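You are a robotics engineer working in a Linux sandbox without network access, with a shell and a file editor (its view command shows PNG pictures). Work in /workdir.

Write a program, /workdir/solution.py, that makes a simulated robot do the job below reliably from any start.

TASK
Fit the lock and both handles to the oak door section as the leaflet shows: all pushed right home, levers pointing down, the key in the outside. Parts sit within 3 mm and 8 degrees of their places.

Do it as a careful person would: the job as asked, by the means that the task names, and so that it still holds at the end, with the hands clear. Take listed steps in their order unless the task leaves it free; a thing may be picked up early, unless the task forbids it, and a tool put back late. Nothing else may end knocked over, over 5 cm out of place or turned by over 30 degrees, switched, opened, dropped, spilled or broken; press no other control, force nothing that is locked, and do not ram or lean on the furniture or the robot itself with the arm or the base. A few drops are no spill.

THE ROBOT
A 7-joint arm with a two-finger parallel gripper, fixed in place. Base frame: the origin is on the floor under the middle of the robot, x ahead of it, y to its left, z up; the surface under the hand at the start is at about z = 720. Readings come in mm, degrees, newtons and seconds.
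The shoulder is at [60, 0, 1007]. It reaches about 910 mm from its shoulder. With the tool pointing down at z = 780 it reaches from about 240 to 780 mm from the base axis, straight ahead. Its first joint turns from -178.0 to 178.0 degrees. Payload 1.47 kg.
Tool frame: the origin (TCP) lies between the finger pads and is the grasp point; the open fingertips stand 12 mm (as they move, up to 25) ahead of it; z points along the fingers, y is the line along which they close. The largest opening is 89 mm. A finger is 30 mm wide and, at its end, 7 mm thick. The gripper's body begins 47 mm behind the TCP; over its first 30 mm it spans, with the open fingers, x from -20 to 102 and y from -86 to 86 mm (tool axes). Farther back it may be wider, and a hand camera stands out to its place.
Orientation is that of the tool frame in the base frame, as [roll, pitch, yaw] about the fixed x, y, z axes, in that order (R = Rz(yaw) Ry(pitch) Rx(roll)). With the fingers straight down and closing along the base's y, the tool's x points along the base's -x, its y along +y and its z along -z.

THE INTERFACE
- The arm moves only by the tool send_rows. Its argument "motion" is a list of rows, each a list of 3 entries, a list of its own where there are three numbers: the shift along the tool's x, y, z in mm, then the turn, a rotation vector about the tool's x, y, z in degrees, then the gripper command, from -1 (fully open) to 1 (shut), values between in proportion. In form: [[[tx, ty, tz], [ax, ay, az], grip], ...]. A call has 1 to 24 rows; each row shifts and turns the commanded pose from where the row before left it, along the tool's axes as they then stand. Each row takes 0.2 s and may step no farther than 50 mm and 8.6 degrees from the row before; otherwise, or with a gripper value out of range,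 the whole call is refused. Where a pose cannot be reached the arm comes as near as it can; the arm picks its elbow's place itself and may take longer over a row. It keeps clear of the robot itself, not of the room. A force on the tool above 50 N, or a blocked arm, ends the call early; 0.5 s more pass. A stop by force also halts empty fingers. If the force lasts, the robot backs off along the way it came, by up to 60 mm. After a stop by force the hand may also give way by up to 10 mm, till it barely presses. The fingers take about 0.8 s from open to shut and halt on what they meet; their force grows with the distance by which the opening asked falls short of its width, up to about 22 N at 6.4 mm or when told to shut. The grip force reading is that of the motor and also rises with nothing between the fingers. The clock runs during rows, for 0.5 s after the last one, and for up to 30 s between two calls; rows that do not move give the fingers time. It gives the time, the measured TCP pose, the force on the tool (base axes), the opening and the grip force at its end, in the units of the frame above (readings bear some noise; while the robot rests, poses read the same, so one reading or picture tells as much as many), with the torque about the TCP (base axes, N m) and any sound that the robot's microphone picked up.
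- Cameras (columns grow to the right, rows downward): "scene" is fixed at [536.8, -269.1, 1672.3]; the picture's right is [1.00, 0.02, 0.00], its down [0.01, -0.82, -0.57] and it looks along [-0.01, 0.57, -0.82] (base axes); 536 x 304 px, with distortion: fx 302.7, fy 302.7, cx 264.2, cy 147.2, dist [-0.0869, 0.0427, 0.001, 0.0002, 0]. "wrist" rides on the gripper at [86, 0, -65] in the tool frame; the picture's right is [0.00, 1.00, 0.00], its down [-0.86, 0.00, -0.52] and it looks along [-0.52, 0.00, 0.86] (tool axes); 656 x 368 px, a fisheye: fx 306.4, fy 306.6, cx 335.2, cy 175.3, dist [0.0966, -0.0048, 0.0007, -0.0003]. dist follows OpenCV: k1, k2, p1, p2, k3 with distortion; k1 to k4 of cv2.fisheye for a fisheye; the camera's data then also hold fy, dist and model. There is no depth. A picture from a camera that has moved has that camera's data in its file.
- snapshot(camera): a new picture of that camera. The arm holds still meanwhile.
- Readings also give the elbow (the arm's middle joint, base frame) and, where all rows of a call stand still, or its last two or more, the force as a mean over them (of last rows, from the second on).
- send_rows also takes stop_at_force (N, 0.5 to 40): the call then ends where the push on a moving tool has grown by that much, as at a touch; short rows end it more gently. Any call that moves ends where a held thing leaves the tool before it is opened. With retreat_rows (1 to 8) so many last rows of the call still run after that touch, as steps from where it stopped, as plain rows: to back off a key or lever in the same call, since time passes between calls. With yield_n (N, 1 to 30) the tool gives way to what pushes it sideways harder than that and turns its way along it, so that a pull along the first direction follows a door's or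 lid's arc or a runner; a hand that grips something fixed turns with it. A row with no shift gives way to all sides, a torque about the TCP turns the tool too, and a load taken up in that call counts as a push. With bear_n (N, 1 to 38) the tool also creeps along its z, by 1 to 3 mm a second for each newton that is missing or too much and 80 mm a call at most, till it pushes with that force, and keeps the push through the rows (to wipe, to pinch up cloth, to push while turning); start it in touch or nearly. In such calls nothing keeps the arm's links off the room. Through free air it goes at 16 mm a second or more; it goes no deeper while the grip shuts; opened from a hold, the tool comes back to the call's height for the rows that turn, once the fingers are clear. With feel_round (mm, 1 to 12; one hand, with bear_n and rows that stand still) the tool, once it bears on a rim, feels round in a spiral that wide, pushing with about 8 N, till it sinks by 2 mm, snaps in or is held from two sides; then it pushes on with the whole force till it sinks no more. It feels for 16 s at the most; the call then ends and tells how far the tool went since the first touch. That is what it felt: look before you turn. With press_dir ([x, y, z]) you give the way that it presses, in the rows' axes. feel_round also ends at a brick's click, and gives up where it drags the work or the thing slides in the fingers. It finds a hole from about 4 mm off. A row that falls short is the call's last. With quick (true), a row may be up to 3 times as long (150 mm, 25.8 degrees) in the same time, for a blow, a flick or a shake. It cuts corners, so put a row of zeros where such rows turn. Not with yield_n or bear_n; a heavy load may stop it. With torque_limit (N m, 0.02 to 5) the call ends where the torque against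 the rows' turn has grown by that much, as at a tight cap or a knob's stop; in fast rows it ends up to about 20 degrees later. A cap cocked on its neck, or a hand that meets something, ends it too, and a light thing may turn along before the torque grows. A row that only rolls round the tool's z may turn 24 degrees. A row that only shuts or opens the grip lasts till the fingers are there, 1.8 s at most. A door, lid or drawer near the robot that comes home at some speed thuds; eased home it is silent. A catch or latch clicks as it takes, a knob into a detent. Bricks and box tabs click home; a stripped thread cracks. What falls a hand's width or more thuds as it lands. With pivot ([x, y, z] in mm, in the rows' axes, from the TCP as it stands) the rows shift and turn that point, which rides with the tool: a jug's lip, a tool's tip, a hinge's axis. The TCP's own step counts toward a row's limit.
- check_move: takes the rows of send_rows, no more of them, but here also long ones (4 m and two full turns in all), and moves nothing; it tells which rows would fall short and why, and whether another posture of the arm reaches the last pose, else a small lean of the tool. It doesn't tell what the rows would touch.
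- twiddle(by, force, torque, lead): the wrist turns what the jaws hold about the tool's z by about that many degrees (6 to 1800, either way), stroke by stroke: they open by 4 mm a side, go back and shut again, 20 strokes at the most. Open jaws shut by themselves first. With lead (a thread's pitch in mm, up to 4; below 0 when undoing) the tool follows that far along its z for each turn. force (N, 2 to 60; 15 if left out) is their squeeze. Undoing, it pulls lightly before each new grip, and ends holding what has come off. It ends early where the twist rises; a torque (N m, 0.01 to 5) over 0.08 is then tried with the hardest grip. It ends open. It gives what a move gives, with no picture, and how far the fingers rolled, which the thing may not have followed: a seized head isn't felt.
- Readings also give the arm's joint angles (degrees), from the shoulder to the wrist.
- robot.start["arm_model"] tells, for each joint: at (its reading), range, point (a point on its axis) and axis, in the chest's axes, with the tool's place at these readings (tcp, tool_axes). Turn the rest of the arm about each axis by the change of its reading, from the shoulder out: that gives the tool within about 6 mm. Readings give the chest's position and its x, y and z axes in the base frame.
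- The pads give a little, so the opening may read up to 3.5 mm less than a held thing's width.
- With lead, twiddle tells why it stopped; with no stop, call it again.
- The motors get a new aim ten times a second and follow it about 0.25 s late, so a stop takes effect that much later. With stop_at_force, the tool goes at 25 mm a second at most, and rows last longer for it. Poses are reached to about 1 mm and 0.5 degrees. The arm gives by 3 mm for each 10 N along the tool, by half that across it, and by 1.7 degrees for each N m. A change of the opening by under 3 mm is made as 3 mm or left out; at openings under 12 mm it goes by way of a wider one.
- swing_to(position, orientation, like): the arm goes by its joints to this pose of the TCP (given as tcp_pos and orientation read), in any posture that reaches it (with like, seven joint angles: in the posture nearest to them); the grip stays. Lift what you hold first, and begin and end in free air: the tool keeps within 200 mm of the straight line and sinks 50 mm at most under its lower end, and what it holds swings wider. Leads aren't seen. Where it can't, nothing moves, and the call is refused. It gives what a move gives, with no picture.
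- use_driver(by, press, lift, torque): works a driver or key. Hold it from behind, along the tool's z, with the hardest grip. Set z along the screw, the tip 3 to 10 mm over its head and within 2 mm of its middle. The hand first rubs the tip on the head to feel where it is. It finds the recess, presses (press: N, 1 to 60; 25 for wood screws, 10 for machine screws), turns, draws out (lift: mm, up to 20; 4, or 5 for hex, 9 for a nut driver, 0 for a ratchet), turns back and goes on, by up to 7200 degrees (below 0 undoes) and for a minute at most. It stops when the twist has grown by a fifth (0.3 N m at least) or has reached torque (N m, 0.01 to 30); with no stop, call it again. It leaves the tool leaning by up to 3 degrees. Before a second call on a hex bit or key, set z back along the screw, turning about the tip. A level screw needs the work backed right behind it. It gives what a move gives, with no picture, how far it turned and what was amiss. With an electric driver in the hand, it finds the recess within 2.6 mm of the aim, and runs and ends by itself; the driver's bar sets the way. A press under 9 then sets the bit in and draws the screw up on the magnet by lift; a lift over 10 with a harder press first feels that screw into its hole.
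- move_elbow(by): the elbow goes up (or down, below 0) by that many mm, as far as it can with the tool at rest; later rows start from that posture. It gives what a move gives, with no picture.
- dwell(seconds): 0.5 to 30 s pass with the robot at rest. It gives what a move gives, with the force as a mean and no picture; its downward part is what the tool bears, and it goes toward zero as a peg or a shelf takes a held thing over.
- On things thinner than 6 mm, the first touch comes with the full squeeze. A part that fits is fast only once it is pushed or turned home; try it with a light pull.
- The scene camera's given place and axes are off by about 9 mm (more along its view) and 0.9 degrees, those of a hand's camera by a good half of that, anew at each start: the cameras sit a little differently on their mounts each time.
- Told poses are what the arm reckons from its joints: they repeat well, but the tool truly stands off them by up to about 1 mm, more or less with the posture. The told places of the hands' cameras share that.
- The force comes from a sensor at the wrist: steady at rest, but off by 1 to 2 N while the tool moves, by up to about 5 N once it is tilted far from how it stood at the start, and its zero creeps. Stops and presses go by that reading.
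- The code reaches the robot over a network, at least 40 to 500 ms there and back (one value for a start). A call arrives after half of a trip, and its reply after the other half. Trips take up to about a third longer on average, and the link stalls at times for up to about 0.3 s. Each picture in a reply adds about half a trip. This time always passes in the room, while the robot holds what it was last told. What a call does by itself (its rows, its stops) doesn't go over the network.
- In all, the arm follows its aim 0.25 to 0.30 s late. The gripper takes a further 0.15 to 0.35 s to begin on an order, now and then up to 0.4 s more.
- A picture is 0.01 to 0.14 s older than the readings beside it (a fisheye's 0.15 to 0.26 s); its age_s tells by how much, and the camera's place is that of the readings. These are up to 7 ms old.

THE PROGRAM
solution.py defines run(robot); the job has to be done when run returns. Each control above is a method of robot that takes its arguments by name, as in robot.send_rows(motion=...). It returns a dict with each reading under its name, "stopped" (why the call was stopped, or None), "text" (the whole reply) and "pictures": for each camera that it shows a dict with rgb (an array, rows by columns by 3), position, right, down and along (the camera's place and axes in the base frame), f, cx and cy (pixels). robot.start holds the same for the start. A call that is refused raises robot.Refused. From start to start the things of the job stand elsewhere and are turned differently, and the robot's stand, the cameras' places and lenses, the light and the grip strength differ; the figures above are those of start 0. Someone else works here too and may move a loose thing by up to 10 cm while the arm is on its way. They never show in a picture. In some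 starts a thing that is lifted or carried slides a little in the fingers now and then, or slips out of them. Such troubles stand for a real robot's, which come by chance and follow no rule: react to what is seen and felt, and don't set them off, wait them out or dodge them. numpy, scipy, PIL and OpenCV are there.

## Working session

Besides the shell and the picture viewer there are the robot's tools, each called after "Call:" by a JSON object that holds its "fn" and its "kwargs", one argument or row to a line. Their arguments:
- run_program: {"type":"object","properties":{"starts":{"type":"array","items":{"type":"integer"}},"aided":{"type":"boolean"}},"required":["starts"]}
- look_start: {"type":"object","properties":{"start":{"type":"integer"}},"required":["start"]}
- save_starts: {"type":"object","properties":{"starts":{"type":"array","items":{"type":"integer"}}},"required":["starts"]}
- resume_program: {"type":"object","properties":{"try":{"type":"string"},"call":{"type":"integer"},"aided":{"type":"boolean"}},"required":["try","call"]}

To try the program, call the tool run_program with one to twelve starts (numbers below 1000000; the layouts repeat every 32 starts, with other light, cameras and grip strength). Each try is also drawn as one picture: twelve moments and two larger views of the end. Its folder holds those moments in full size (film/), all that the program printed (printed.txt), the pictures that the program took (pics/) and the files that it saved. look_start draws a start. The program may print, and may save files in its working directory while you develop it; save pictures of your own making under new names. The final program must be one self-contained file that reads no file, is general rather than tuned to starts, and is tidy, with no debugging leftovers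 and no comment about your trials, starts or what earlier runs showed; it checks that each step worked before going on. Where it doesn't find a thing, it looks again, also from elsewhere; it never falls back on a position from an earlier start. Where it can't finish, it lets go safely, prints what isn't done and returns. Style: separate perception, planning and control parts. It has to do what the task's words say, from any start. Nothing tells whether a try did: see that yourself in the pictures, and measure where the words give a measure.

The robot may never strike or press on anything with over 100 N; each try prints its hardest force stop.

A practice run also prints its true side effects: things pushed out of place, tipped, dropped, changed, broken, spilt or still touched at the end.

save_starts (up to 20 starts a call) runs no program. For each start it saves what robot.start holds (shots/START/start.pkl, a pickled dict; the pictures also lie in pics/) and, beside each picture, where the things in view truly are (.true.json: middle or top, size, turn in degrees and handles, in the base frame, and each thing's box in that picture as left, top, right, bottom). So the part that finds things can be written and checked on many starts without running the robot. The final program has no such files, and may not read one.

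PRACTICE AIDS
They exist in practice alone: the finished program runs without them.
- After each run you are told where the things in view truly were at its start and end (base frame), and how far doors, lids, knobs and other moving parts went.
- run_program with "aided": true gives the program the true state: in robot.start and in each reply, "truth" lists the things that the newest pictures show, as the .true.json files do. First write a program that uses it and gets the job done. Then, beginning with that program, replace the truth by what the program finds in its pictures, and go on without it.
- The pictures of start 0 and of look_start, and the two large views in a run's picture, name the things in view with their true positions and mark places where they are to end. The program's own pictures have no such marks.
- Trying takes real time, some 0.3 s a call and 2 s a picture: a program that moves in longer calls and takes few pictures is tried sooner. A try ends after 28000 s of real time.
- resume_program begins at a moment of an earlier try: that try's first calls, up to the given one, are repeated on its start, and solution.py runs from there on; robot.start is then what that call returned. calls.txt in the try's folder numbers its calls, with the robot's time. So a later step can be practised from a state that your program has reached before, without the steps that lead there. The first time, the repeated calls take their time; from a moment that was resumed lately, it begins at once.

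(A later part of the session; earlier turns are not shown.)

```bash
cd /workdir && wc -l src/*.py && cat build.py && awk '/== key at/{f=1} f' runs/050_start41/log.txt | cut -c1-220 | head -80
```

```text
   106 src/arm.py
   181 src/cam.py
   120 src/debug.py
   113 src/fit.py
    83 src/geo.py
   151 src/grips.py
   422 src/job.py
    60 src/kin.py
    82 src/kinds.py
   161 src/models.py
   525 src/plan.py
   462 src/scene.py
   193 src/shape.py
  2659 total
import sys,pickle,base64,zlib
# build.py final | build.py dev [stop=N] [run=DIR call=N]
MODS='geo shape models cam fit kinds scene kin grips plan arm job'.split()
src='\n\n'.join(open(f'src/{m}.py').read().rstrip('\n')+'\n' for m in MODS)
kw=dict(a.split('=') for a in sys.argv[2:])
if sys.argv[1]=='dev':
    res=None
    if 'run' in kw:
        D=pickle.load(open(f"runs/{kw['run']}/dev.pkl",'rb')); R=dict(D['states'][int(kw['call'])],start=D['start'])
        R['bench']=R['bench'].round(1)
        res=base64.b64encode(zlib.compress(pickle.dumps(R))).decode()
    src+=f"\nRESUME={res!r}\nSTOP={kw.get('stop')}\nCAP={kw.get('cap',3600)}\n"+open('src/debug.py').read()
    if 'extra' in kw: src+=open(kw['extra']).read()
open('solution.py','w').write(src)
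[827] == key at [ -93. -278.   27.] clock 1644 cpu 142 wall 2233
[836]  review 3 cylind 0.67 d0.6/0 key 0.69 d0.6/0 0s
[836]  plan HOME0 c1.2 take 0/-58 0.3 leave 0/-87 0.8 sh9 1s
[840]  confirm True [-0.2  0.1 -0.1  0.   0.   0.2] err [-0.   0.2 -0.2]
[842]  confirm True [ 0.   0.3 -0.2 -0.   0.   0.1] err [-0.2  0.4 -0.4]
[844]  confirm True [-0.1 -0.1 -0.  -0.   0.   0.1] err [-0.2  0.3 -0.4]
[847]  held 0.44 w24.8 [-0.2 -0.  -0.1 -0.  -0.   0.1] err [ 0.3  0.3 -0.3]  
[849]  held 0.50 w24.8 [-0.1  0.3 -0.2 -0.1 -0.  -0. ] err [-0.1  0.8 -0.5]  
[849]  picked F [-0.2 -0.5  0.1]
[849]  carry HOME0 c0.8 take - leave 0/-87 0.8 sh9
[851]  held 0.51 w24.8 [-0.   0.1 -0.1  0.  -0.   0. ] err [ 0.1  1.2 -0.9]  
[856]   touch 0.6 1.20 
[860]  held 0.51 w24.8 [-0.  -0.2 -1.3  0.3 -0.1 -0.2] err [-0.1  0.8 -0.4] SLID 
[860]   reg [ 0.2  0.5 -0. ]
[860]   anchor [-0.3  0.2 -0. ]
[860]   aim [-0.7 -0.3  0.2] [ 0.1 -0.1  0.1]
[862]  held 0.46 w24.8 [ 0.  0.  0.  0. -0. -0.] err [-0.1  0.1 -0.4]  
[862]   reg [-0.1  0.5 -0.2]
[862]   anchor [-0.4  0.2  0. ]
[862]   aim [-0.4 -0.2  0.4] [0.1 0.  0.1]
[865]  held 0.55 w24.8 [-0.   0.2 -0.1 -0.  -0.   0. ] err [-0.6  0.4 -0.1]  
[871]   touch 0.6 3.20 
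[875]  held 0.52 w24.8 [ 0. -0. -0. -0. -0. -0.] err [-0.1  0.3  0. ]  
[875]   reg [ 0.1  0.5 -0.1]
[875]   anchor [-0.4  0.1  0. ]
[875]   aim [-0.7 -0.4 -0.2] [ 0.1 -0.1  0.1]
[877]  held 0.48 w24.8 [-0.  0. -0.  0.  0.  0.] err [-0.6  1.1 -0.4]  
[877]   reg [-0.1  0.3 -0. ]
[877]   anchor [-0.5  0.2  0. ]
[877]   aim [-0.6 -0.  -0.2] [0.2 0.  0.2]
[880]   lead 9.0 -> 8.8 F [-0.6  0.3  0.3] off [-0.6 -0.  -0.2]
[884]   touch 1.5 0.70 
[896]   reg [-0.   0.9 -0.7]
[896]   reg [-0.5 -0.   0.2]
[896]   reg [-0.6 -0.   0.1]
[896]   reg [ 0.5 -0.9 -0.5]
[896]  inspect 4 cylind0 0.63 0.3(0.8) key0 0.67 -10.0(-10.0) keyhol0 0.50 -0.6(-0.4) lock0 0.67 -0.3(0.3) lever0 0.56 -1.5(-0.3) lever1 0.53 -0.1(0.9) rose0 0.59 0.5(-0.4) rose1 0.60 0.5(0.7) keyhol1 0.59 -0.8(-1.4) PRO
[896]  push key 10
[902]   reg [-0.1  0.4 -0.2]
[905]   press 10 moved [ 0.4 13.7  0.6] left [-0.6  0.3 -0.1]
[907]  push lever 10
[909]   reg [-0.7  0.2 -0.3]
[912]   press 10 moved [ 0.3  5.1 -0.5] left [-0.2 -0.   0.3]
[922]   reg [ 0.1  0.5 -0.3]
[922]   reg [-0.  -0.  -0.1]
[922]   reg [-0.3 -0.8  0.3]
[922]   reg [ 0.2 -1.1  0.2]
[922]  inspect 4 cylind0 0.61 0.7(0.8) key0 0.68 -4.2(-4.3) keyhol0 0.51 0.5(-0.4) lock0 0.64 -0.4(0.3) lever0 0.54 -0.9(1.1) lever1 0.54 -0.6(0.9) rose0 0.60 0.5(-0.4) rose1 0.58 0.5(0.7) keyhol1 0.63 -1.1(-1.4) PROUD [
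[922]  push key 10
[927]   reg [ 0.1  0.1 -0.1]
[930]   press 10 moved [ 0.2 12.8  0.3] left [-0.6 -1.   0.1]
[940]   reg [-0.   0.1 -0.2]
[940]   reg [-0.2 -0.2 -0.2]
[940]   reg [ 0.1 -0.2  0.5]
[940]   reg [ 0.4 -1.4  0.2]
[940]  inspect 4 cylind0 0.58 1.2(0.8) key0 0.67 0.5(1.3) keyhol0 0.47 -0.5(0.3) lock0 0.66 -0.4(0.3) lever0 0.54 -1.2(1.1) lever1 0.53 -0.7(0.9) rose0 0.60 0.4(-0.4) rose1 0.61 0.5(0.7) keyhol1 0.61 -1.6(-2.1) PROUD ['k
[940]  push keyhole plate 10
[945]   reg [ 0.3 -0.2  0. ]
[949]   slide stop 7.9 short F [0.4 1.4 0.3]
[950]   press 10 moved [  0.4 -10.1   0.2] left [-0.5 -2.7 -0. ]
[960]   reg [ 0.1  0.5 -0.1]
[960]   reg [-0.4  0.1 -0.1]
[960]   reg [-0.1  0.   0.5]
[960]   reg [ 0.1 -0.8  0.3]
[960]  inspect 4 cylind0 0.60 1.2(0.8) key0 0.65 0.5(1.3) keyhol0 0.49 0.5(0.3) lock0 0.64 -0.4(0.3) lever0 0.54 -1.1(1.1) lever1 0.52 -0.6(0.9) rose0 0.59 0.4(-0.4) rose1 0.56 0.4(0.7) keyhol1 0.58 -0.2(0.7) PROUD [] LO
[968]   reg [ 0.   0.4 -0.5]
[968]   reg [-0.2 -0.  -0.1]
[968]   reg [ 0.1 -0.1  0.4]
[968]   reg [-0.2 -0.2  0.1]
[968]  inspect 4 cylind0 0.56 1.2(0.8) key0 0.65 0.6(1.3) keyhol0 0.47 -0.4(0.3) lock0 0.65 -0.4(0.3) lever0 0.55 -1.1(1.1) lever1 0.50 -0.5(0.9) rose0 0.59 0.3(-0.4) rose1 0.59 0.4(0.7) keyhol1 0.57 -0.0(0.7) PROUD [] L
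[969] END clock 1908 cpu 157 wall 2478
```

```bash
cd /workdir && cat fin.py && python3 build.py final && wc solution.py && sed -n 1,440p solution.py
```

```text
# last true pose of each part against its home, in the door frame
from ov import *
for d in sorted(glob.glob(f'runs/{sys.argv[1]}_start*')):
    D=pickle.load(open(d+'/dev.pkl','rb')); S=[s for s in D['shots'] if s['state']['items']]
    if not S: continue
    door=S[-1]['state']['items'][0][1]; last={}
    for s in S:
        for t in s['truth']:
            for kind in PARTS:
                if NAMES[kind.name]==t['name']:
                    for k,h in enumerate(kind.homes):
                        e=apply(inv(door),t['centre'])-apply(h,kind.shape.centre)
                        if np.linalg.norm(e)<25: last[kind.name[:4]+str(k)]=(e,t['tilt'],s['call'])
    print(d[5:],' '.join(f"{n}:{np.linalg.norm(e):.1f}"+(f"[{e[0]:.1f},{e[1]:.1f},{e[2]:.1f}|t{t}]" if np.linalg.norm(e)>2 or 3<t<177 else '') for n,(e,t,c) in last.items()))
  2561  17475 142204 solution.py
import contextlib
import copy
import itertools
from collections import Counter
from functools import cached_property, lru_cache

import cv2
import numpy as np
from scipy.spatial import ConvexHull
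from scipy.spatial.distance import cdist
from scipy.spatial.transform import Rotation

# =============================================================================
# Geometry: poses are 4x4 matrices, lengths are mm, angles are degrees
# =============================================================================

X, Y, Z = np.eye(3)


def unit(v):
    v = np.asarray(v, float)
    return v / np.maximum(np.linalg.norm(v, axis=-1, keepdims=True), 1e-12)


def pose(rotation=np.eye(3), position=(0, 0, 0)):
    T = np.zeros((4, 4))
    T[:3, :3], T[:3, 3], T[3, 3] = rotation, position, 1
    return T


def shift(x, y=None, z=None):
    return pose(position=x if y is None else (x, y, z))


def turn(axis, angle):
    return pose(cv2.Rodrigues(np.radians(angle) * np.asarray(axis, float))[0])


def twist(step):
    """The pose given by a shift and a rotation vector."""
    return pose(cv2.Rodrigues(np.radians(np.asarray(step[3:6], float)))[0], step[:3])


def untwist(T):
    return np.r_[T[:3, 3], Rotation.from_matrix(T[:3, :3]).as_rotvec(degrees=True)]


def inv(T):
    return pose(T[:3, :3].T, -T[:3, :3].T @ T[:3, 3])


def apply(T, points):
    return np.asarray(points, float) @ T[:3, :3].T + T[:3, 3]


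def frame(position, x, z):
    """The pose with this z axis whose x axis lies as near to x as it can."""
    z = unit(z)
    y = unit(np.cross(z, x))
    return pose(np.c_[np.cross(y, z), y, z], position)


def gap_between(A, B):
    """Distance and angle between two poses."""
    step = untwist(inv(A) @ B)
    return np.linalg.norm(step[:3]), np.linalg.norm(step[3:])


def blend(A, B, share):
    return A @ twist(untwist(inv(A) @ B) * share)


def heading(v):
    return np.degrees(np.arctan2(v[1], v[0]))


def level(angle):
    """The level unit vector with this heading."""
    return np.array([np.cos(np.radians(angle)), np.sin(np.radians(angle)), 0.0])


def wrap(angle):
    return (angle + 180.0) % 360.0 - 180.0


# =============================================================================
# Shapes: convex solids, with the edges that a camera sees on them
# =============================================================================

ALONG_X = pose(np.c_[Y, Z, X])      # a sketch in (y, z), drawn out along x
ALONG_Y = pose(np.c_[X, Z, Y])      # a sketch in (x, z), drawn out along y
ALONG_Z = np.eye(4)                 # a sketch in (x, y), drawn out along z
GREY, YELLOW, RED = range(3)        # kinds of colour; oak and brass count as yellow
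VIEW_DIRECTIONS = np.array([np.sqrt(1 - z * z) * level(137.5 * k) + z * Z
                            for k, z in enumerate(np.linspace(-0.995, 0.995, 200))])


def rectangle(a0, a1, b0, b1):
    return np.array([[a0, b0], [a1, b0], [a1, b1], [a0, b1]], float)


def arc(centre, radius, start=0.0, end=360.0, count=241):
    angles = np.radians(np.linspace(start, end, count))
    return np.array(centre) + radius * np.c_[np.cos(angles), np.sin(angles)]


def lift(sketch, height, plane):
    return apply(plane, np.c_[sketch, np.full(len(sketch), float(height))])


def dotted(corners, spacing):
    """Evenly spaced points on a line through these corners, and its tangents there."""
    steps = np.diff(corners, axis=0)
    run = np.r_[0, np.cumsum(np.linalg.norm(steps, axis=1))]
    count = max(1, round(run[-1] / spacing))
    at = (np.arange(count) + 0.5) / count * run[-1]
    piece = np.searchsorted(run, at) - 1
    tangents = unit(steps[piece])
    return corners[piece] + tangents * (at - run[piece])[:, None], tangents


class Solid:
    """A convex outline drawn out from low to high."""

    def __init__(self, sketch, low, high, plane):
        sides = unit(np.roll(sketch, -1, 0) - sketch) @ np.array([[0.0, -1], [1, 0]])
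        sides *= np.sign(np.sum(sides * (sketch - sketch.mean(0)), 1))[:, None]
        bottom, top = lift(sketch, low, plane), lift(sketch, high, plane)
        self.normals = np.r_[np.c_[sides, np.zeros(len(sides))], [-Z, Z]] @ plane[:3, :3].T
        self.offsets = -np.sum(self.normals * np.r_[bottom, bottom[:1], top[:1]], 1)
        self.corners = np.r_[bottom, top]
        self.centre = self.corners.mean(0)
        self.radius = np.linalg.norm(self.corners - self.centre, axis=1).max()
        self.edges = [np.array(ends) for k in range(len(sketch))
                      for ends in ((bottom[k - 1], bottom[k]), (top[k - 1], top[k]), (bottom[k], top[k]))]

    @cached_property
    def outline(self):
        spacing = np.clip(self.radius / 8, 4, 10)
        return np.concatenate([self.corners] + [dotted(ends, spacing)[0] for ends in self.edges])

    def distance(self, points):
        """How far the points are from it at least; below zero inside."""
        return (self.normals @ points.T + self.offsets[:, None]).max(0)

    def hides(self, eye, rays, slack=0.25):
        """Which of the rays from the eye pass through it before they end."""
        rate = self.normals @ rays.T
        with np.errstate(divide="ignore", invalid="ignore"):
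            at = -(self.normals @ eye + self.offsets + slack)[:, None] / rate
        return np.where(rate < 0, at, 0).max(0) < np.where(rate >= 0, at, 1).min(0)


class Shape:
    """Solids, and sample points on the edges that show in pictures."""

    def __init__(self, spacing=5.0):
        self.spacing, self.solids, self.rods, self.templates = spacing, [], [], {}
        self.points, self.tangents, self.probes = np.zeros((3, 0, 3))
        self.colours = np.zeros(0, int)

    def tint(self, colour, start, end, count=8):
        """A row of points that show this colour from any side."""
        self.probes, self.colours = np.r_[self.probes, np.linspace(start, end, count)], np.r_[self.colours, [colour] * count]
        return self

    def line(self, corners, spacing=None):
        points, tangents = dotted(np.array(corners, float), spacing or self.spacing)
        self.points, self.tangents = np.r_[self.points, points], np.r_[self.tangents, tangents]
        return self

    def mark(self, sketch, height, plane=ALONG_Z, spacing=None):
        """A closed outline on a face."""
        return self.line(lift(np.r_[sketch, sketch[:1]], height, plane), spacing)

    def prism(self, sketch, low, high, plane=ALONG_Z, edges=True):
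        self.solids.append(Solid(np.array(sketch, float), *sorted((low, high)), plane))
        for ends in self.solids[-1].edges if edges else ():
            self.line(ends)
        return self

    def box(self, x0, x1, y0, y1, z0, z1, edges=True):
        return self.prism(rectangle(x0, x1, y0, y1), z0, z1, edges=edges)

    def rod(self, centre, radius, low, high, plane, rims=(True, True)):
        """A round rod; where its sides show depends on the view."""
        self.prism(arc(centre, radius, count=17)[:-1], low, high, plane, edges=False)
        for height in itertools.compress((low, high), rims):
            self.mark(arc(centre, radius), height, plane)
        self.rods.append((plane @ shift(*centre, 0), radius, low, high))
        return self

    @cached_property
    def outline(self):
        return np.concatenate([solid.outline for solid in self.solids])

    @cached_property
    def centre(self):
        return (self.outline.min(0) + self.outline.max(0)) / 2

    @cached_property
    def radius(self):
        return np.linalg.norm(self.outline - self.centre, axis=1).max()

    @cached_property
    def spheres(self):
        return np.array([[*solid.centre, solid.radius] for solid in self.solids])

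    @cached_property
    def ledges(self):
        """Points along the middle of the solids' tops, where no other solid covers them."""
        points = []
        for low, high in ((solid.corners.min(0), solid.corners.max(0)) for solid in self.solids):
            row = np.linspace(low[0], high[0], 2 * int((high[0] - low[0]) / 65) + 3)[1::2]
            points += [(x, (low[1] + high[1]) / 2, high[2]) for x in row]
        return np.array([point for point in points if self.distance(np.array([point]) + 3 * Z, 1) > 0])

    def edges(self, eye):
        """Edge points and their tangents for an eye at this place."""
        points, tangents = [self.points], [self.tangents]
        for plane, radius, low, high in self.rods:
            local = apply(inv(plane), eye)
            spread = np.degrees(np.arccos(min(1.0, radius / max(np.hypot(*local[:2]), 1e-6))))
            for side in (-spread, spread):
                ends = apply(plane, radius * level(heading(local) + side) + np.outer((low, high), Z))
                on_side, along = dotted(ends, self.spacing)
                points.append(on_side)
                tangents.append(along)
        return np.concatenate(points), np.concatenate(tangents)

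    def template(self, view, count=64):
        """A fixed number of the edge points that show from one of the VIEW_DIRECTIONS, with their tangents."""
        if view not in self.templates:
            eye = self.centre + 400 * VIEW_DIRECTIONS[view]
            points, tangents = self.edges(eye)
            shown = np.flatnonzero(~self.hides(eye, points) & (np.abs(tangents @ VIEW_DIRECTIONS[view]) < 0.9))
            self.templates[view] = np.stack([points, tangents])[:, shown[np.linspace(0, len(shown) - 1, count).astype(int)]]
        return self.templates[view]

    def hides(self, eye, points):
        """Which of the points lie behind a solid, seen from the eye."""
        hidden, rays = np.zeros(len(points), bool), points - eye
        towards = self.spheres[:, :3] - eye
        near = (unit(rays) @ towards.T) ** 2 > (towards ** 2).sum(1) - self.spheres[:, 3] ** 2
        for k in np.flatnonzero(near.any(0)):
            hidden[near[:, k]] |= self.solids[k].hides(eye, rays[near[:, k]])
        return hidden

    def distance(self, points, limit):
        """How near the points come to the solids, if nearer than limit."""
        points = points[np.linalg.norm(points - self.centre, axis=1) < self.radius + limit]
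        near = cdist(points, self.spheres[:, :3]) < self.spheres[:, 3] + max(limit, 0)
        return min([limit] + [self.solids[k].distance(points[near[:, k]]).min() for k in np.flatnonzero(near.any(0))])


class Thing:
    """A shape at a pose."""

    def __init__(self, shape, T):
        self.shape, self.T = shape, T

    @property
    def centre(self):
        return apply(self.T, self.shape.centre)

    def hides(self, eye, points):
        local = inv(self.T)
        return self.shape.hides(apply(local, eye), apply(local, points))

    def distance(self, points, limit):
        return self.shape.distance(apply(inv(self.T), points), limit)

    def clearance(self, other, limit):
        """The gap to another thing, if less than limit; below zero where they overlap."""
        if np.linalg.norm(self.centre - other.centre) > self.shape.radius + other.shape.radius + limit:
            return limit
        limit = self.distance(apply(other.T, other.shape.outline), limit)
        return other.distance(apply(self.T, self.shape.outline), limit)


# =============================================================================
# Models of the hand and of the things on the bench
# =============================================================================

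FULL_OPENING = 88.8
BOARD_THICKNESS = 8.6
FACET = 22.5                        # degrees, of the rim of a plate or a rose
DOOR_HEIGHT = 190.0                 # from the bench to the door's upper edge


def fingertip(opening):
    """How far the fingertips stand ahead of the TCP; they swing on an arc."""
    return np.sqrt(55.0 ** 2 - (opening / 2 - 9) ** 2) - 30


def add_fingers(shape, opening):
    tip, pad = fingertip(opening), opening / 2
    for side in (-1, 1):
        shape.box(-15, 15, side * pad, side * (pad + 7.5), tip - 42, tip, edges=False)
        shape.box(-10.5, 10.5, side * (pad + 3), side * (pad + 13), tip - 42, tip - 11, edges=False)
        link = np.array([[pad + 3, tip - 44], [pad + 21, tip - 38], [pad + 50, tip - 68], [pad + 50, tip - 88], [10, -85]])
        shape.prism(link * (side, 1), -15, 15, ALONG_X, edges=False)
    return shape


@lru_cache(maxsize=None)
def fingers_shape(opening):
    return add_fingers(Shape(), opening)


@lru_cache(maxsize=None)
def hand_shape(opening):
    """The whole hand; all but the fingers is some mm oversize."""
    shape = add_fingers(Shape(), opening)
    shape.box(-25, 25, -57, 57, -85, -44, edges=False).box(-42, 42, -54, 54, -160, -80, edges=False)
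    shape.box(-63, -30, -30, 30, -130, -80, edges=False)
    shape.prism(arc((0, 0), 48, count=9)[:-1], -300, -160, edges=False)
    return shape.prism([[30, -142], [121, -113], [121, -57], [67, -57], [30, -112]], -20, 20, ALONG_Y, edges=False)


def keyhole(centre, radius, end, half):
    """The profile of a lock cylinder, its stem towards -x."""
    neck = np.degrees(np.arcsin(half / radius))
    return np.r_[arc(centre, radius, neck - 180, 180 - neck), [[end, centre[1] + half], [end, centre[1] - half]]]


def door_shape():
    """Origin on the upper edge; x towards the spindle's end, y from the outside to the inside."""
    shape = Shape(5).tint(YELLOW, (-110, 0, -20), (110, 0, -20), 16)
    shape.box(-135, 135, -64.8, 64.8, -DOOR_HEIGHT, -179.5).box(-120, 120, -22, 22, -180, -115, edges=False)
    shape.box(-119.7, 119.7, -22.1, 22.1, -115.2, 0).mark(rectangle(-95.5, 95.5, -11.2, 11.2), 0)
    for side in (-1, 1):
        for outline in (arc((36, -50), 8.7), arc((17, -50), 3.25), arc((55, -50), 3.25), keyhole((-30, -50), 9.2, -55.3, 5.75)):
            shape.mark(outline, side * 22.1, ALONG_Y, 2.5)
        shape.mark(rectangle(-65.3, 5.3, -106.5, -88), side * 22.1, ALONG_Y)
        gusset = np.array([[22.1, -89.9], [31.9, -89.9], [60.5, -179.5], [22.1, -179.5]]) * (side, 1)
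        shape.prism(gusset, 89.7, 112.2, ALONG_X).prism(gusset, -112.2, -89.7, ALONG_X)
    return shape


def board_shape(row):
    """A parts board with a lever block and two disc slots in a row at this y; origin on its top."""
    shape = Shape(5).tint(YELLOW, (-140, 0, 0), (140, 0, 0)).tint(YELLOW, (-60, -80, 0), (-60, 80, 0))
    shape.box(-154.8, 154.8, -89.9, 89.9, -BOARD_THICKNESS, 0).box(-124.8, -85.1, row - 19.8, row + 19.8, 0, 56.5)
    shape.mark(arc((-105, row), 10.3, 22.5, 382.5, 9), 56.5, spacing=2.5)
    for x in (20, 110):
        shape.box(x - 30.1, x + 30.1, row - 13.2, row + 13.2, 0, 12.2).mark(rectangle(x - 21.9, x + 21.9, row - 5.2, row + 5.2), 12.2)
    return shape


def lock_board_shape():
    return board_shape(-45).box(-49.7, 109.9, 33.8, 66.8, 0, 28).mark(rectangle(-40.8, 101, 42.2, 58.4), 28)


def cylinder_board_shape():
    shape = board_shape(45).box(-44, -26, -56, -28, 0, 14.5, edges=False)
    for x0, x1, y in ((19, 61, -60), (19, 61, -20), (98, 128, -60), (98, 128, 0)):
        shape.box(x0, x1, y - 4, y + 4, 0, 17.5, edges=False)
    return shape


def leaflet_shape(depth, height):
    """A leaflet on its stand; origin on the bench, the printed side towards -y."""
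    foot, top = -depth / 2, depth / 2 - 37
    shape = Shape(8).tint(GREY, (-200, 0, 1), (200, 0, 1))
    shape.prism([[foot, 0], [top, height], [top + 3, height - 2], [foot + 4, 0]], -210, 210, ALONG_X, edges=False)
    shape.box(-210, 210, foot, -foot, 0, 1.5, edges=False)
    shape.line([[-210, foot, 2], [-210, top, height], [210, top, height], [210, foot, 2], [-210, foot, 2]])
    shape.line([[-210, foot + 6, 2], [-210, -foot, 2], [210, -foot, 2], [210, foot + 6, 2]])
    rib = [[-foot - 10, 2], [foot + 0.72 * (top - foot) + 4, 0.72 * height], [foot + 5, 2]]
    for x in (-126, 126):
        shape.prism(rib, x - 1, x + 1, ALONG_X, edges=False).line(lift(np.array(rib[:2]), x, ALONG_X))
    return shape


def lock_shape():
    """Origin on the middle of the faceplate, the latch towards +x."""
    shape = Shape(4).tint(GREY, (-76, 0, -1), (-46, 0, -1), 5).tint(GREY, (4, 0, -1), (22, 0, -1), 5).tint(GREY, (66, 0, -1), (76, 0, -1), 2)
    shape.tint(YELLOW, (38, 1, 5), (50, 1, 5), 6).box(-94.7, 94.7, -11, 11, -2.5, 0).box(-69.8, 69.8, -6.5, 6.5, -74, -2.5)
    shape.prism([[-6.3, 0], [6.3, 0], [6.3, 12.7], [2.5, 12.7]], 32, 56.2, ALONG_X).mark(rectangle(-38, -4.3, -4.9, 4.9), 0)
    for y in (-6.5, 6.5):
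        shape.mark(keyhole((-30, -50), 9, -55.3, 5.5), y, ALONG_Y, 3).mark(rectangle(31.7, 40.3, -54.3, -45.7), y, ALONG_Y, 3)
    return shape.mark(arc((-83.2, 0), 2.9), 0, spacing=2).mark(arc((83.2, 0), 2.9), 0, spacing=2)


def cylinder_shape():
    """Origin in the middle of the round part, the stem towards -x."""
    shape = Shape(2).tint(YELLOW, (-12, -25, 0), (-12, 25, 0), 16)
    shape.rod((0, 0), 8.27, -32.8, 32.8, ALONG_Y).box(-24.6, -6.7, -32.8, 32.8, -4.87, 4.87)
    for side in (-1, 1):
        shape.line(lift(arc((0, 0), 8.27, -140, 140), side * 4.7, ALONG_Y))
        shape.mark(rectangle(-6.25, 2.3, -1.1, 1.1), side * 32.8, ALONG_Y, 1)
    return shape


def spindle_shape():
    shape = Shape(4).tint(GREY, (0, -48, 0), (0, 48, 0), 12)
    section = np.concatenate([np.array([[4, -3.2], [4, 3.2]]) @ turn(Z, angle)[:2, :2].T for angle in range(0, 360, 90)])
    shape.prism(section, -53.8, 53.8, ALONG_Y, edges=False).box(-2.9, 2.9, -54.9, 54.9, -2.9, 2.9, edges=False)
    for plane, side in itertools.product((ALONG_Z, ALONG_Z @ turn(Y, 90)), (-1, 1)):
        shape.mark(rectangle(-3.2, 3.2, -53.8, 53.8), side * 4, plane)
    for side in (-1, 1):
        shape.mark(rectangle(-2.9, 2.9, -2.9, 2.9), side * 54.9, ALONG_Y, 2)
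    return shape


def plate_shape():
    shape = Shape(2.5).tint(GREY, (-12, 0, 15), (12, 0, 15), 6).tint(GREY, (-12, 0, -15), (12, 0, -15), 6)
    shape.rod((0, 0), 24.7, -4.8, 4.8, ALONG_Y)
    for y in (-4.8, 4.8):
        shape.mark(keyhole((7.6, 0), 9.45, -17, 6), y, ALONG_Y)
    return shape


def add_pegs(shape):
    return shape.rod((-19.2, 0), 2.75, 0, 12.4, ALONG_Y).rod((19.2, 0), 2.75, 0, 12.4, ALONG_Y)


def rose_shape():
    """Origin on the face that meets the door, the pegs towards +y."""
    shape = Shape(2.5).tint(GREY, (-12, -5, 15), (12, -5, 15), 6).tint(GREY, (-12, -5, -15), (12, -5, -15), 6)
    add_pegs(shape.rod((0, 0), 24.7, -9.8, 0, ALONG_Y))
    return shape.mark(arc((0, 0), 7.1), 0, ALONG_Y).mark(arc((0, 0), 7.1), -9.8, ALONG_Y)


def lever_shape():
    """Origin at the socket's mouth, which faces +y; the grip points along -z."""
    shape = Shape(3).tint(GREY, (0, -6, 0), (0, -50, 0), 5).tint(GREY, (0, -46.6, -12), (0, -46.6, -108), 10)
    shape.rod((0, 0), 9.3, -58.3, 0, ALONG_Y).rod((0, -46.6), 9.1, -114.5, -9.3, ALONG_Z, (True, False))
    return shape.mark(rectangle(-4.4, 4.4, -4.4, 4.4), 0, ALONG_Y, 2)


def key_shape():
    """Origin at the shoulder, the blade towards +y."""
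    corners = (((7, -5.5), 0), ((-7, -5.5), 90), ((-7, -21.4), 180), ((7, -21.4), 270))
    bow = np.concatenate([arc(centre, 5.45, angle, angle + 90, 4) for centre, angle in corners])
    shape = Shape(2).tint(RED, (-7, -6, 0), (-7, -21, 0)).tint(RED, (7, -6, 0), (7, -21, 0)).prism(bow, -3.9, 3.9, edges=False)
    for z in (-3.9, 3.9):
        shape.mark(bow, z).mark(arc((0, -19.7), 2.1), z)
    shape.box(-4.3, 4.4, 0, 25.4, -1, 1, edges=False).line([[4.5, 0, 0], [4.5, 4, 0]])
```

```bash
cd /workdir && sed -n 441,850p solution.py
```

```text
    return shape.line([[-4.3, 0, 0], [-4.3, 22.4, 0], [0, 25.4, 0]])


# =============================================================================
# Perception: pictures, and fitting shapes to the edges in them
# =============================================================================

EDGE_WAYS = 8                       # edges are sorted into so many directions
JITTERS = np.array([step for step in itertools.product(np.arange(-1.5, 1.6, 0.75), repeat=2) if np.hypot(*step) < 1.8])    # pixels
BORDER = 100                        # blank pixels round the maps of edges


class Mount:
    """Where the hand camera sits in the tool frame; fits correct it."""

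    def __init__(self, T):
        self.T = T


class Picture:
    """A picture of the hand camera, with the tool's pose and opening at that moment."""

    def __init__(self, data, tool, opening, mount):
        self.rgb, self.tool, self.mount, self.side_weight = data["rgb"], tool, mount, 1.0
        self.blinds = [Thing(fingers_shape(round(opening)), tool)]
        self.focal, self.centre = np.array([data["f"], data["fy"]]), np.array([data["cx"], data["cy"]])
        self.distortion = [float(k) for k in data["dist"]]
        self.size = np.array(self.rgb.shape[1::-1])
        opponent = np.array([[0.33, 0.34, 0.33], [0.8, -0.8, 0], [0.45, 0.45, -0.9]], np.float32)
        tones = self.rgb.astype(np.float32) @ opponent.T
        self.tones = cv2.GaussianBlur(tones * np.float32(140 / np.percentile(tones[..., 0], 75)), (0, 0), 0.6)
        self.explain([])

    def move_to(self, tool):
        self.tool, self.blinds = tool, [Thing(blind.shape, tool @ inv(self.tool) @ blind.T) for blind in self.blinds]

    def in_tool_frame(self, things):
        """The same picture with the tool at the origin; the things hide in it what they hid.

        From so near, a polished rod shows what it mirrors rather than its sides, so those count for less.
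        """
        twin = copy.copy(self)
        twin.blinds, twin.side_weight = [*self.blinds, *things], 0.22
        twin.move_to(np.eye(4))
        return twin

    @property
    def camera(self):
        return self.tool @ self.mount.T

    @property
    def eye(self):
        return self.camera[:3, 3]

    def pixels(self, local):
        """Pixels of points that are given in the camera's frame."""
        off_axis = np.hypot(local[..., 0], local[..., 1]) + 1e-9
        angle = np.arctan2(off_axis, local[..., 2])
        (k1, k2, k3, k4), square = self.distortion, angle * angle
        radius = angle * (1 + square * (k1 + square * (k2 + square * (k3 + square * k4))))
        return local[..., :2] * (radius / off_axis)[..., None] * self.focal + self.centre

    def project(self, points):
        return self.pixels(apply(inv(self.camera), points))

    def sample(self, pixels):
        pixels = np.ascontiguousarray(pixels, np.float32)
        return cv2.remap(self.tones, pixels, None, cv2.INTER_LINEAR, borderMode=cv2.BORDER_REPLICATE)

    def visible(self, points, things):
        """Which points are in the picture, with neither the fingers nor one of the things before them."""
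        pixels = self.project(points)
        seen = np.all((pixels >= 3) & (pixels <= self.size - 4), -1)
        things, eye = [*self.blinds, *things], self.eye
        towards = np.array([thing.centre for thing in things]) - eye
        near = (unit(points[seen] - eye) @ towards.T) ** 2 > (towards ** 2).sum(1) - [thing.shape.radius ** 2 for thing in things]
        for thing in itertools.compress(things, near.any(0)):
            seen[seen] = ~thing.hides(eye, points[seen])
        return seen

    def explain(self, things, backdrops=()):
        """From now on, searches pass over these things; of the backdrops, and of large flat tops, just over the edges."""
        self.free, self.maps = np.ones(self.rgb.shape[:2], np.uint8), {}
        for thing in [*self.blinds, *things]:
            for solid in thing.shape.solids if thing not in backdrops else ():
                outline = apply(inv(self.camera) @ thing.T, solid.outline)
                flat_top = thing.shape.radius > 150 and np.ptp(solid.corners[:, 2]) < 30
                if not flat_top and outline[:, 2].min() > 5:
                    cv2.fillConvexPoly(self.free, cv2.convexHull(self.pixels(outline).astype(np.int32)), 0)
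            points = apply(thing.T, thing.shape.points)
            for u, v in self.project(points[self.visible(points, [thing])]).astype(int):
                cv2.circle(self.free, (u, v), 2, 0, -1)
        self.free = cv2.erode(self.free, np.ones((5, 5)))

    def evidence(self, scale):
        """Maps, shrunk by scale: of unexplained edges in each direction, and of how ill each colour suits."""
        if scale not in self.maps:
            tones, free = (cv2.resize(image, None, fx=1 / scale, fy=1 / scale, interpolation=cv2.INTER_AREA)
                           for image in (self.tones, self.free.astype(np.float32)))
            gx, gy = (cv2.Scharr(tones, -1, *way, scale=1 / 16) for way in ((1, 0), (0, 1)))
            doubled = ((gy - 1j * gx) ** 2).sum(2) / (np.abs(tones[..., 0]) / 120 + 0.15)
            strength = free ** 2 * np.abs(doubled) / (np.abs(doubled) + 14.0 ** 2)
            layers = [strength * np.cos(np.angle(doubled) - 2 * np.pi * k / EDGE_WAYS).clip(0) ** 2 for k in range(EDGE_WAYS)]
            layers = np.array([cv2.GaussianBlur(cv2.dilate(layer, np.ones((3, 3))), (0, 0), 0.8) for layer in layers])
            layers = np.r_[layers - 0.8 * layers.mean(0), -2 * free * np.moveaxis(colour_misfit(tones), -1, 0)]
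            self.maps[scale] = np.pad((60 * layers).astype(np.int8), ((0, 0), (BORDER, BORDER), (BORDER, BORDER)))
        return self.maps[scale]


def colour_misfit(tones):
    """From 0 to 1, how ill these tones suit GREY, YELLOW and RED."""
    red, yellow = (tones[..., k] / (tones[..., 0] + 15) for k in (1, 2))
    return np.stack([(yellow - 0.25) / 0.2, (0.3 - yellow) / 0.15, (0.45 - red) / 0.2], -1).clip(0, 1)


class Edges:
    """A thing's visible edge points in one picture, each with the steps in tone across it."""

    def __init__(self, picture, thing, things, reach):
        self.picture, self.thing = picture, thing
        points, tangents = thing.shape.edges(apply(inv(thing.T), picture.eye))
        seen = picture.visible(apply(thing.T, points), things)
        pixels = picture.project(apply(thing.T, points))
        along = picture.project(apply(thing.T, points + tangents)) - pixels
        seen &= np.linalg.norm(along, axis=1) > 0.15
        self.rounded = np.flatnonzero(seen) >= len(thing.shape.points)
        self.weights = np.where(self.rounded, picture.side_weight, 1.0)
        self.points, self.origin, along = points[seen], pixels[seen], unit(along[seen])
        self.normals = along @ np.array([[0.0, 1], [-1, 0]])
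        self.offsets, self.strengths = np.zeros((2, len(self.points), 4))
        if len(self.points):
            self.find_steps(along, reach)

    def smeared(self, lines, along, shifts):
        """The mean tones on these lines of pixels as they are shifted along the edge."""
        pixels = lines + np.reshape(shifts, (-1, 1, 1, 1)) * along[:, None]
        return self.picture.sample(pixels.reshape(-1, *lines.shape[1:])).reshape(*pixels.shape[:3], 3).mean(0)

    def find_steps(self, along, reach):
        across = np.arange(-reach - 1.5, reach + 1.6, 0.5)
        lines = self.origin[:, None] + across[:, None] * self.normals[:, None]
        profile = self.smeared(lines, along, (-1.3, 0, 1.3))
        light = np.abs(profile[..., :1]) / 120 + 0.15
        change = profile[:, 2:] - profile[:, :-2]
        if self.rounded.any():              # polished rods have highlights within, so their sides are told by hue
            wide = self.smeared(lines[self.rounded], along[self.rounded], np.arange(-4.5, 5, 1.5))
            hue = wide / (wide[..., :1] + 15)
            change[self.rounded, :, 1:] = 600 * light[self.rounded, 1:-1] * (hue[:, 2:, 1:] - hue[:, :-2, 1:])
            change[self.rounded, :, 0] *= 0.2
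        step = np.linalg.norm(change / np.sqrt(light[:, 1:-1]), axis=2)
        before, at, after = step[:, :-2], step[:, 1:-1], step[:, 2:]
        peaks = np.where((at > before) & (at >= after) & (at > 3.0), at, 0)
        place = across[2:-2] + 0.25 * (before - after) / np.minimum(before - 2 * at + after, -1e-6)
        best = np.argsort(-peaks, 1)[:, :4]
        self.offsets = np.take_along_axis(place, best, 1).clip(-reach - 1, reach + 1)
        self.strengths = np.take_along_axis(peaks, best, 1)

    def misses(self, spread):
        """Each point's way in pixels to its likeliest step, and the trust in that step."""
        moved = np.sum((self.picture.project(apply(self.thing.T, self.points)) - self.origin) * self.normals, 1)
        ways = self.offsets - moved[:, None]
        trust = self.strengths ** 2 / (self.strengths ** 2 + 8.0 ** 2) * np.exp(-0.5 * (ways / spread) ** 2)
        best = np.argmax(trust * self.strengths ** 0.5, 1)[:, None]
        return np.take_along_axis(ways, best, 1)[:, 0], self.weights * np.take_along_axis(trust, best, 1)[:, 0]

    def agreement(self):
        """From 0 to 1, how well steps lie on the edges, on all sides of the thing, once the picture is shifted a little to suit."""
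        ways = self.offsets - (JITTERS @ self.normals.T)[..., None]
        trust = (self.strengths ** 2 / (self.strengths ** 2 + 8.0 ** 2) * np.exp(-0.5 * ways ** 2)).max(2)
        weights = 1 / np.exp(-0.5 * cdist(self.origin, self.origin, "sqeuclidean") / 1.5 ** 2).sum(1)
        outward = self.normals * np.where(np.sum(self.normals * (self.origin - self.origin.mean(0)), 1) < 0, -1, 1)[:, None]
        sides = (heading(outward.T) % 360 // 45).astype(int)
        shares, trusted = np.bincount(sides, weights), np.bincount(sides, weights * trust[np.argmax(trust @ weights)])
        return np.average(np.cbrt(trusted / shares.clip(1e-9)), weights=shares) ** 3

    def slopes(self, about):
        """How the points move across their edges with a twist of the thing in the frame about, and of the camera."""
        points = apply(inv(about) @ self.thing.T, self.points)
        to_camera = inv(self.picture.camera) @ about
        local = apply(to_camera, points)
        rate = np.sum((self.picture.pixels(local[:, None] + 0.01 * np.eye(3)) - self.picture.pixels(local)[:, None])
                      * self.normals[:, None], 2) / 0.01
        own = rate @ to_camera[:3, :3]
        return np.c_[own, np.radians(np.cross(points, own)), -rate, -np.radians(np.cross(local, rate))]


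def fit(things, pictures, others, give, reaches, about=None, mount_give=(1e-4,) * 6):
    """Move the things, as one body, until their edges lie on those in the pictures.

    give tells how far they may be from where they are now: six spreads along and about the axes of the
    frame about, or else the base's axes. With mount_give, the camera's place on the hand is corrected too.
    """
    about, mount = shift(things[0].centre) if about is None else about, pictures[0].mount
    stiffness, drift = 1 / np.r_[give, mount_give] ** 2.0, np.zeros(12)
    for reach in reaches:
        found = [Edges(picture, thing, [*things, *others], reach) for picture in pictures for thing in things]
        for spread in np.geomspace(0.7 * reach, max(0.25 * reach, 0.6), 4):
            H, g = np.diag(stiffness), -stiffness * drift
            for edges in (edges for edges in found if len(edges.points)):
                ways, trust = edges.misses(spread)
                J = edges.slopes(about)
                weighted = J.T * trust / max(0.7, 0.5 * spread) ** 2
                H, g = H + weighted @ J, g + weighted @ ways
            step = np.linalg.solve(H, g)
            for thing in things:
                thing.T = about @ twist(step[:6]) @ inv(about) @ thing.T
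            about, mount.T, drift = about @ twist(step[:6]), mount.T @ twist(step[6:]), drift + step


def edge_support(thing, pictures, others=()):
    """From 0 to 1, how well the edges in the pictures bear the thing out."""
    things = [thing, *(other for other in others if other is not thing)]
    found = [Edges(picture, thing, things, 2) for picture in pictures]
    return sum(edges.misses(1.0)[1].sum() for edges in found) / (sum(edges.weights.sum() for edges in found) + 20)


def support(thing, pictures, others=()):
    """From 0 to 1, how well the pictures bear the thing out, by its edges and its colour."""
    others, probes, misfit = [other for other in others if other is not thing], apply(thing.T, thing.shape.probes), [[0]]
    for picture in pictures:
        tones = picture.sample(picture.project(probes)[None])[0]
        misfit.append(colour_misfit(tones)[range(len(probes)), thing.shape.colours][picture.visible(probes, others)])
    found = [edges for edges in (Edges(picture, thing, [thing, *others], 4) for picture in pictures) if len(edges.points)]
    agreement = sum(len(edges.points) * edges.agreement() for edges in found) / (sum(len(edges.points) for edges in found) + 20)
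    return agreement * (1 - 0.6 * np.concatenate(misfit).mean())


def best_pictures(points, pictures, others, count, margin=0):
    """For each point, the pictures that show it best: near, not at their rim, and with nothing more than margin before it."""
    costs = []
    for picture in pictures:
        off_centre = np.abs(picture.project(points) / picture.size - 0.5).max(1)
        cost = np.linalg.norm(points - picture.eye, axis=1) * (1 + 8 * (off_centre - 0.4).clip(0))
        costs.append(np.where(picture.visible(points + 12 * Z + margin * unit(picture.eye - points), others), cost, np.inf))
    return [[pictures[k] for k in np.argsort(cost)[:count] if cost[k] < 800] for cost in np.reshape(costs, (len(pictures), len(points))).T]


def match(shape, poses, spot, moves, picture):
    """How well the shape matches the picture, for each move away from spot and each of the poses there."""
    centres = spot + poses[:, :3, :3] @ shape.centre + poses[:, :3, 3]
    middle = centres.mean(0)
    views = np.argmax(np.einsum("nji,nj->ni", poses[:, :3, :3], picture.eye - centres) @ VIEW_DIRECTIONS.T, 1)
    points, tangents = np.stack([shape.template(view) for view in views], 1) @ poses[:, :3, :3].transpose(0, 2, 1)
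    probes = shape.probes @ poses[:, :3, :3].transpose(0, 2, 1)
    points = np.concatenate([points, probes], 1) + spot + poses[:, None, :3, 3]
    pixels = picture.project(points)
    along = picture.project(points[:, :tangents.shape[1]] + tangents) - pixels[:, :tangents.shape[1]]
    layer = np.round(np.arctan2(along[..., 1], along[..., 0]) / np.pi * EDGE_WAYS).astype(int) % EDGE_WAYS
    layer = np.c_[layer, np.tile(EDGE_WAYS + shape.colours, (len(poses), 1))]
    scale = int(np.clip(round(search_step(shape) * picture.focal[0] / np.linalg.norm(middle - picture.eye) / 2.4), 1, 5))
    maps = picture.evidence(scale)
    cell = np.clip(np.round((pixels + 0.5) / scale - 0.5).astype(int) + BORDER, 0, np.array(maps.shape[:0:-1]) - 1)
    index = np.ravel_multi_index((layer, cell[..., 1], cell[..., 0]), maps.shape)
    steps = np.round((picture.project(middle + moves) - picture.project(middle)) / scale).astype(int) @ (1, maps.shape[2])
    return np.array([maps.take(index + step, mode="clip").sum(1) for step in steps]) / (60 * tangents.shape[1])


def search_step(shape):
    return np.clip(shape.radius / 12, 3.75, 15)


def search(shape, poses, spots, pictures, others, margin=0):
    """Yield poses of the shape, the likeliest first, each one of the given poses moved to within CELL / 2 of a spot."""
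    steps = round(CELL / search_step(shape))
    moves = np.array([(a, b, 0) for a, b in itertools.product(((np.arange(steps) + 0.5) / steps - 0.5) * CELL, repeat=2)])
    height = np.mean(poses[:, 2, :3] @ shape.centre + poses[:, 2, 3])
    found = []
    for spot, views in zip(spots, best_pictures(spots + height * Z, pictures, others, 4, margin)):
        if views:
            scores = sum(match(shape, poses, spot, moves, picture) for picture in views) / (len(views) + 0.5)
            for k in np.argsort(-scores.max(0))[:8]:
                found.append((scores[:, k].max(), shift(spot + moves[scores[:, k].argmax()]) @ poses[k]))
    chosen = []
    for _, T in sorted(found, key=lambda entry: -entry[0]):
        steps = (inv(T) @ np.array(chosen).reshape(-1, 4, 4))[:, :3]
        gaps = np.linalg.norm(steps @ np.r_[shape.centre, 1] - shape.centre, axis=1)
        crowded = np.sum(gaps < shape.radius) >= 5
        alike = np.any((gaps < 2 * search_step(shape)) & (np.trace(steps, axis1=1, axis2=2) > 2.88))
        if not crowded and not alike and all(other.distance(apply(T, shape.outline), 0) > -9 for other in others):
            chosen.append(T)
            yield T


CELL = 60.0


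def resting(shape, attitudes, step, span=360):
    """Poses of the shape at rest on z = 0 with its centre over the origin, turned round in steps."""
    poses = []
    for attitude in attitudes:
        centre = apply(attitude, shape.centre)
        grounded = shift(-centre[0], -centre[1], -apply(attitude, shape.outline)[:, 2].min()) @ attitude
        poses += [turn(Z, angle) @ grounded for angle in np.arange(0, span, step)]
    return np.array(poses)


def spots_round(centre, radius):
    steps = np.arange(-(radius // CELL), radius // CELL + 1) * CELL
    return np.array([centre + (a, b, 0) for a, b in itertools.product(steps, steps) if np.hypot(a, b) <= radius])


class Kind:
    """A kind of thing: its shape, how it may lie, and where it belongs in the door.

    twins are turns that leave the shape as it is, doubts are moves after which it looks much the same.
    A part goes in along entry, in its own frame, on or into its anchor; a through part may go either way.
    A wheel can stand anywhere on its rim.
    """

    def __init__(self, name, shape, attitudes=(np.eye(4),), twins=(), doubts=(), homes=(), holders=None,
                 entry=Y, anchor=None, through=False, wheel=False):
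        self.name, self.shape, self.attitudes, self.doubts, self.homes = name, shape, attitudes, doubts, homes
        self.twins, self.holders = [np.eye(4), *twins], holders or {}
        self.entry, self.anchor, self.through, self.wheel = entry, anchor, through, wheel

    @cached_property
    def rests(self):
        return resting(self.shape, self.attitudes, np.clip(600 / self.shape.radius, 5, 15))

    @cached_property
    def tumbles(self):
        """Poses in which the thing touches a level top in any attitude at all."""
        ups = [up for up in VIEW_DIRECTIONS if all(apply(twin, up) @ (3, 2, 9) <= up @ (3, 2, 9) + 1 for twin in self.twins)]
        return resting(self.shape, [inv(frame((0, 0, 0), X, up)) for up in ups], 15)

    def levelled(self, T):
        """The poses near T in which the thing rests as it does on a level top or in a holder."""
        ups = np.array([twin[:3, :3] @ attitude[2, :3] for attitude in (*self.attitudes, np.eye(4)) for twin in self.twins])
        if self.wheel:
            ups = np.r_[ups[np.abs(ups[:, 1]) > 0.1], [unit(T[2, :3] * (1, 0, 1))]]
        swings = np.cross(np.unique(ups[ups @ T[2, :3] > 0.96].round(4), axis=0), T[2, :3])
        return [T @ shift(self.shape.centre) @ twist([0, 0, 0, *np.degrees(swing)]) @ shift(-self.shape.centre) for swing in swings]


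def both_faces(home):
    """A home on the door's outside, and the one opposite."""
    return [home, shift(home[:3, 3] * (1, -1, 1)) @ turn(Z, 180)]


def either_way(axis, *lengths):
    return [shift(sign * length * axis) for length in lengths for sign in (-1, 1)]


def common_holders(row):
    """Poses, on a board, of parts in the holders that both boards have."""
    return {LEVER: [shift(-105, row, 115) @ turn(Z, a) @ shift(0, 46.6, 0) for a in range(0, 360, 15)],
            PLATE: [shift(20, row, 25.4) @ turn(Z, a) for a in (0, 180)],
            ROSE: [shift(110, row, 25.4) @ turn(Z, a) @ shift(0, 4.9, 0) for a in (0, 180)]}


LOCK = Kind("lock", lock_shape(), [np.eye(4), turn(X, 86.5), turn(X, -86.5)], doubts=[turn(Z, 180)], homes=[np.eye(4)], entry=-Z)
CYLINDER = Kind("cylinder", cylinder_shape(), [turn(Y, -8), turn(X, 90)], [turn(X, 180)], homes=[shift(-30, 0, -50)], through=True)
SPINDLE = Kind("spindle", spindle_shape(), doubts=either_way(Y, 5), homes=[shift(36, 0, -50)], through=True,
               twins=[turn(Z, a) @ turn(Y, b) for a in (0, 180) for b in (0, 90, 180, 270)][1:])
PLATE = Kind("keyhole plate", plate_shape(), [turn(X, 90), *(turn(Y, a) for a in range(-90, 91, 45))], [turn(X, 180)],
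             [turn(Y, a) for a in range(45, 360, 45)], [shift(-38, -27, -50), shift(-38, 27, -50) @ turn(X, 180)],
             anchor=CYLINDER, wheel=True)
ROSE = Kind("rose", rose_shape(), [turn(X, 90), turn(X, -60), *(turn(Y, a) for a in range(0, 180, 45))], [turn(Y, 180)],
            [*(shift(0, -9.8, 0) @ turn(Z, 180) @ turn(Y, a) for a in range(0, 180, 45)), *(turn(Y, a) for a in range(30, 180, 30))],
            both_faces(shift(36, -22, -50)), wheel=True)
PEGS = add_pegs(Shape(2.5))
LOOK_ALIKES = {PLATE: (ROSE, shift(0, 4.9, 0)), ROSE: (PLATE, shift(0, -4.9, 0))}
LEVER = Kind("lever", lever_shape(), [turn(Y, 90), turn(Y, -90)], homes=both_faces(shift(36, -32, -50)),
             doubts=[*either_way(Y, 7), *either_way(Z, 7, 15), *(shift(-46.6 * Y) @ turn(Z, a) @ shift(46.6 * Y) for a in range(45, 360, 45))],
             anchor=SPINDLE)
KEY = Kind("key", key_shape(), twins=[turn(Y, 180)], homes=[shift(-32, -33, -50)], anchor=CYLINDER)
PARTS = LOCK, LEVER, CYLINDER, SPINDLE, KEY, PLATE, ROSE       # the easiest to tell apart come first

DOOR = Kind("door", door_shape(), doubts=[turn(Z, 180), *either_way(X, 12, 24)])
BOARDS = (Kind("lock board", lock_board_shape(), doubts=[turn(Z, 180)],
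               holders={**common_holders(-45), LOCK: [shift(30, 50, 74) @ turn(Z, a) for a in (0, 180)]}),
          Kind("cylinder board", cylinder_board_shape(), doubts=[turn(Z, 180)],
               holders={**common_holders(45), CYLINDER: [shift(48.1, -40, 22.8)], SPINDLE: [shift(115, -30, 18.4)],
                        KEY: [shift(-35, -26.7, 18.6)]}))
LEAFLETS = tuple(Kind("leaflet", leaflet_shape(*size), doubts=either_way(Y, 12, 25)) for size in ((235, 236), (193, 265)))


class Item(Thing):
    """A thing of a known kind: how well pictures bear it out, its home once it is fitted, and the grips and moves that failed on it."""

    def __init__(self, kind, T):
        super().__init__(kind.shape, T)
        self.kind, self.support, self.home, self.failed, self.setbacks = kind, 0.0, None, [], 0


# =============================================================================
# Perception: what stands where
# =============================================================================

BENCH_HEIGHT = 720.0                # roughly; the door's foot tells it better
SURE = 0.38                         # the least support with which a thing counts as seen
PLAIN = 0.5                         # with more, there is no need to look for a better pose
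WEAK = 0.3                          # will do for a part for which there is nothing better
GONE = 0.28                         # with less, a thing is no longer there
FAINT = 0.25                        # likewise, of the support by its edges just where they should be
HOME_TOLERANCE = 1.5
MOST_SLACK = 2.1
SPINDLE_PLAY = 2.3                  # degrees, in the lock's hub
GAUGE_LENGTHS = 0, -3, 3, -7, 7, -12, 12, -20, 20
SEATED = (2, 2, 0.4, 3, 3, 4)        # how far a part in a holder may be from where the holder has it
BENCH_CELL = 10.0
BENCH_RADIUS = 600.0                # the parts lie this near the door
SLIPS = [(0, 0, 0), (0, 4, 0), (0, 9, 0), (4, 0, 0), (-4, 0, 0), (0, 0, 9), (0, 0, -9)]     # along, across, round
LONGEST_SLIDE = 9.0, 14.0           # in the fingers, that pictures still follow
REACH = 930.0                       # nothing farther from the base axis can be picked up


def best_of(items):
    return max(items, key=lambda item: item.support, default=None)
```

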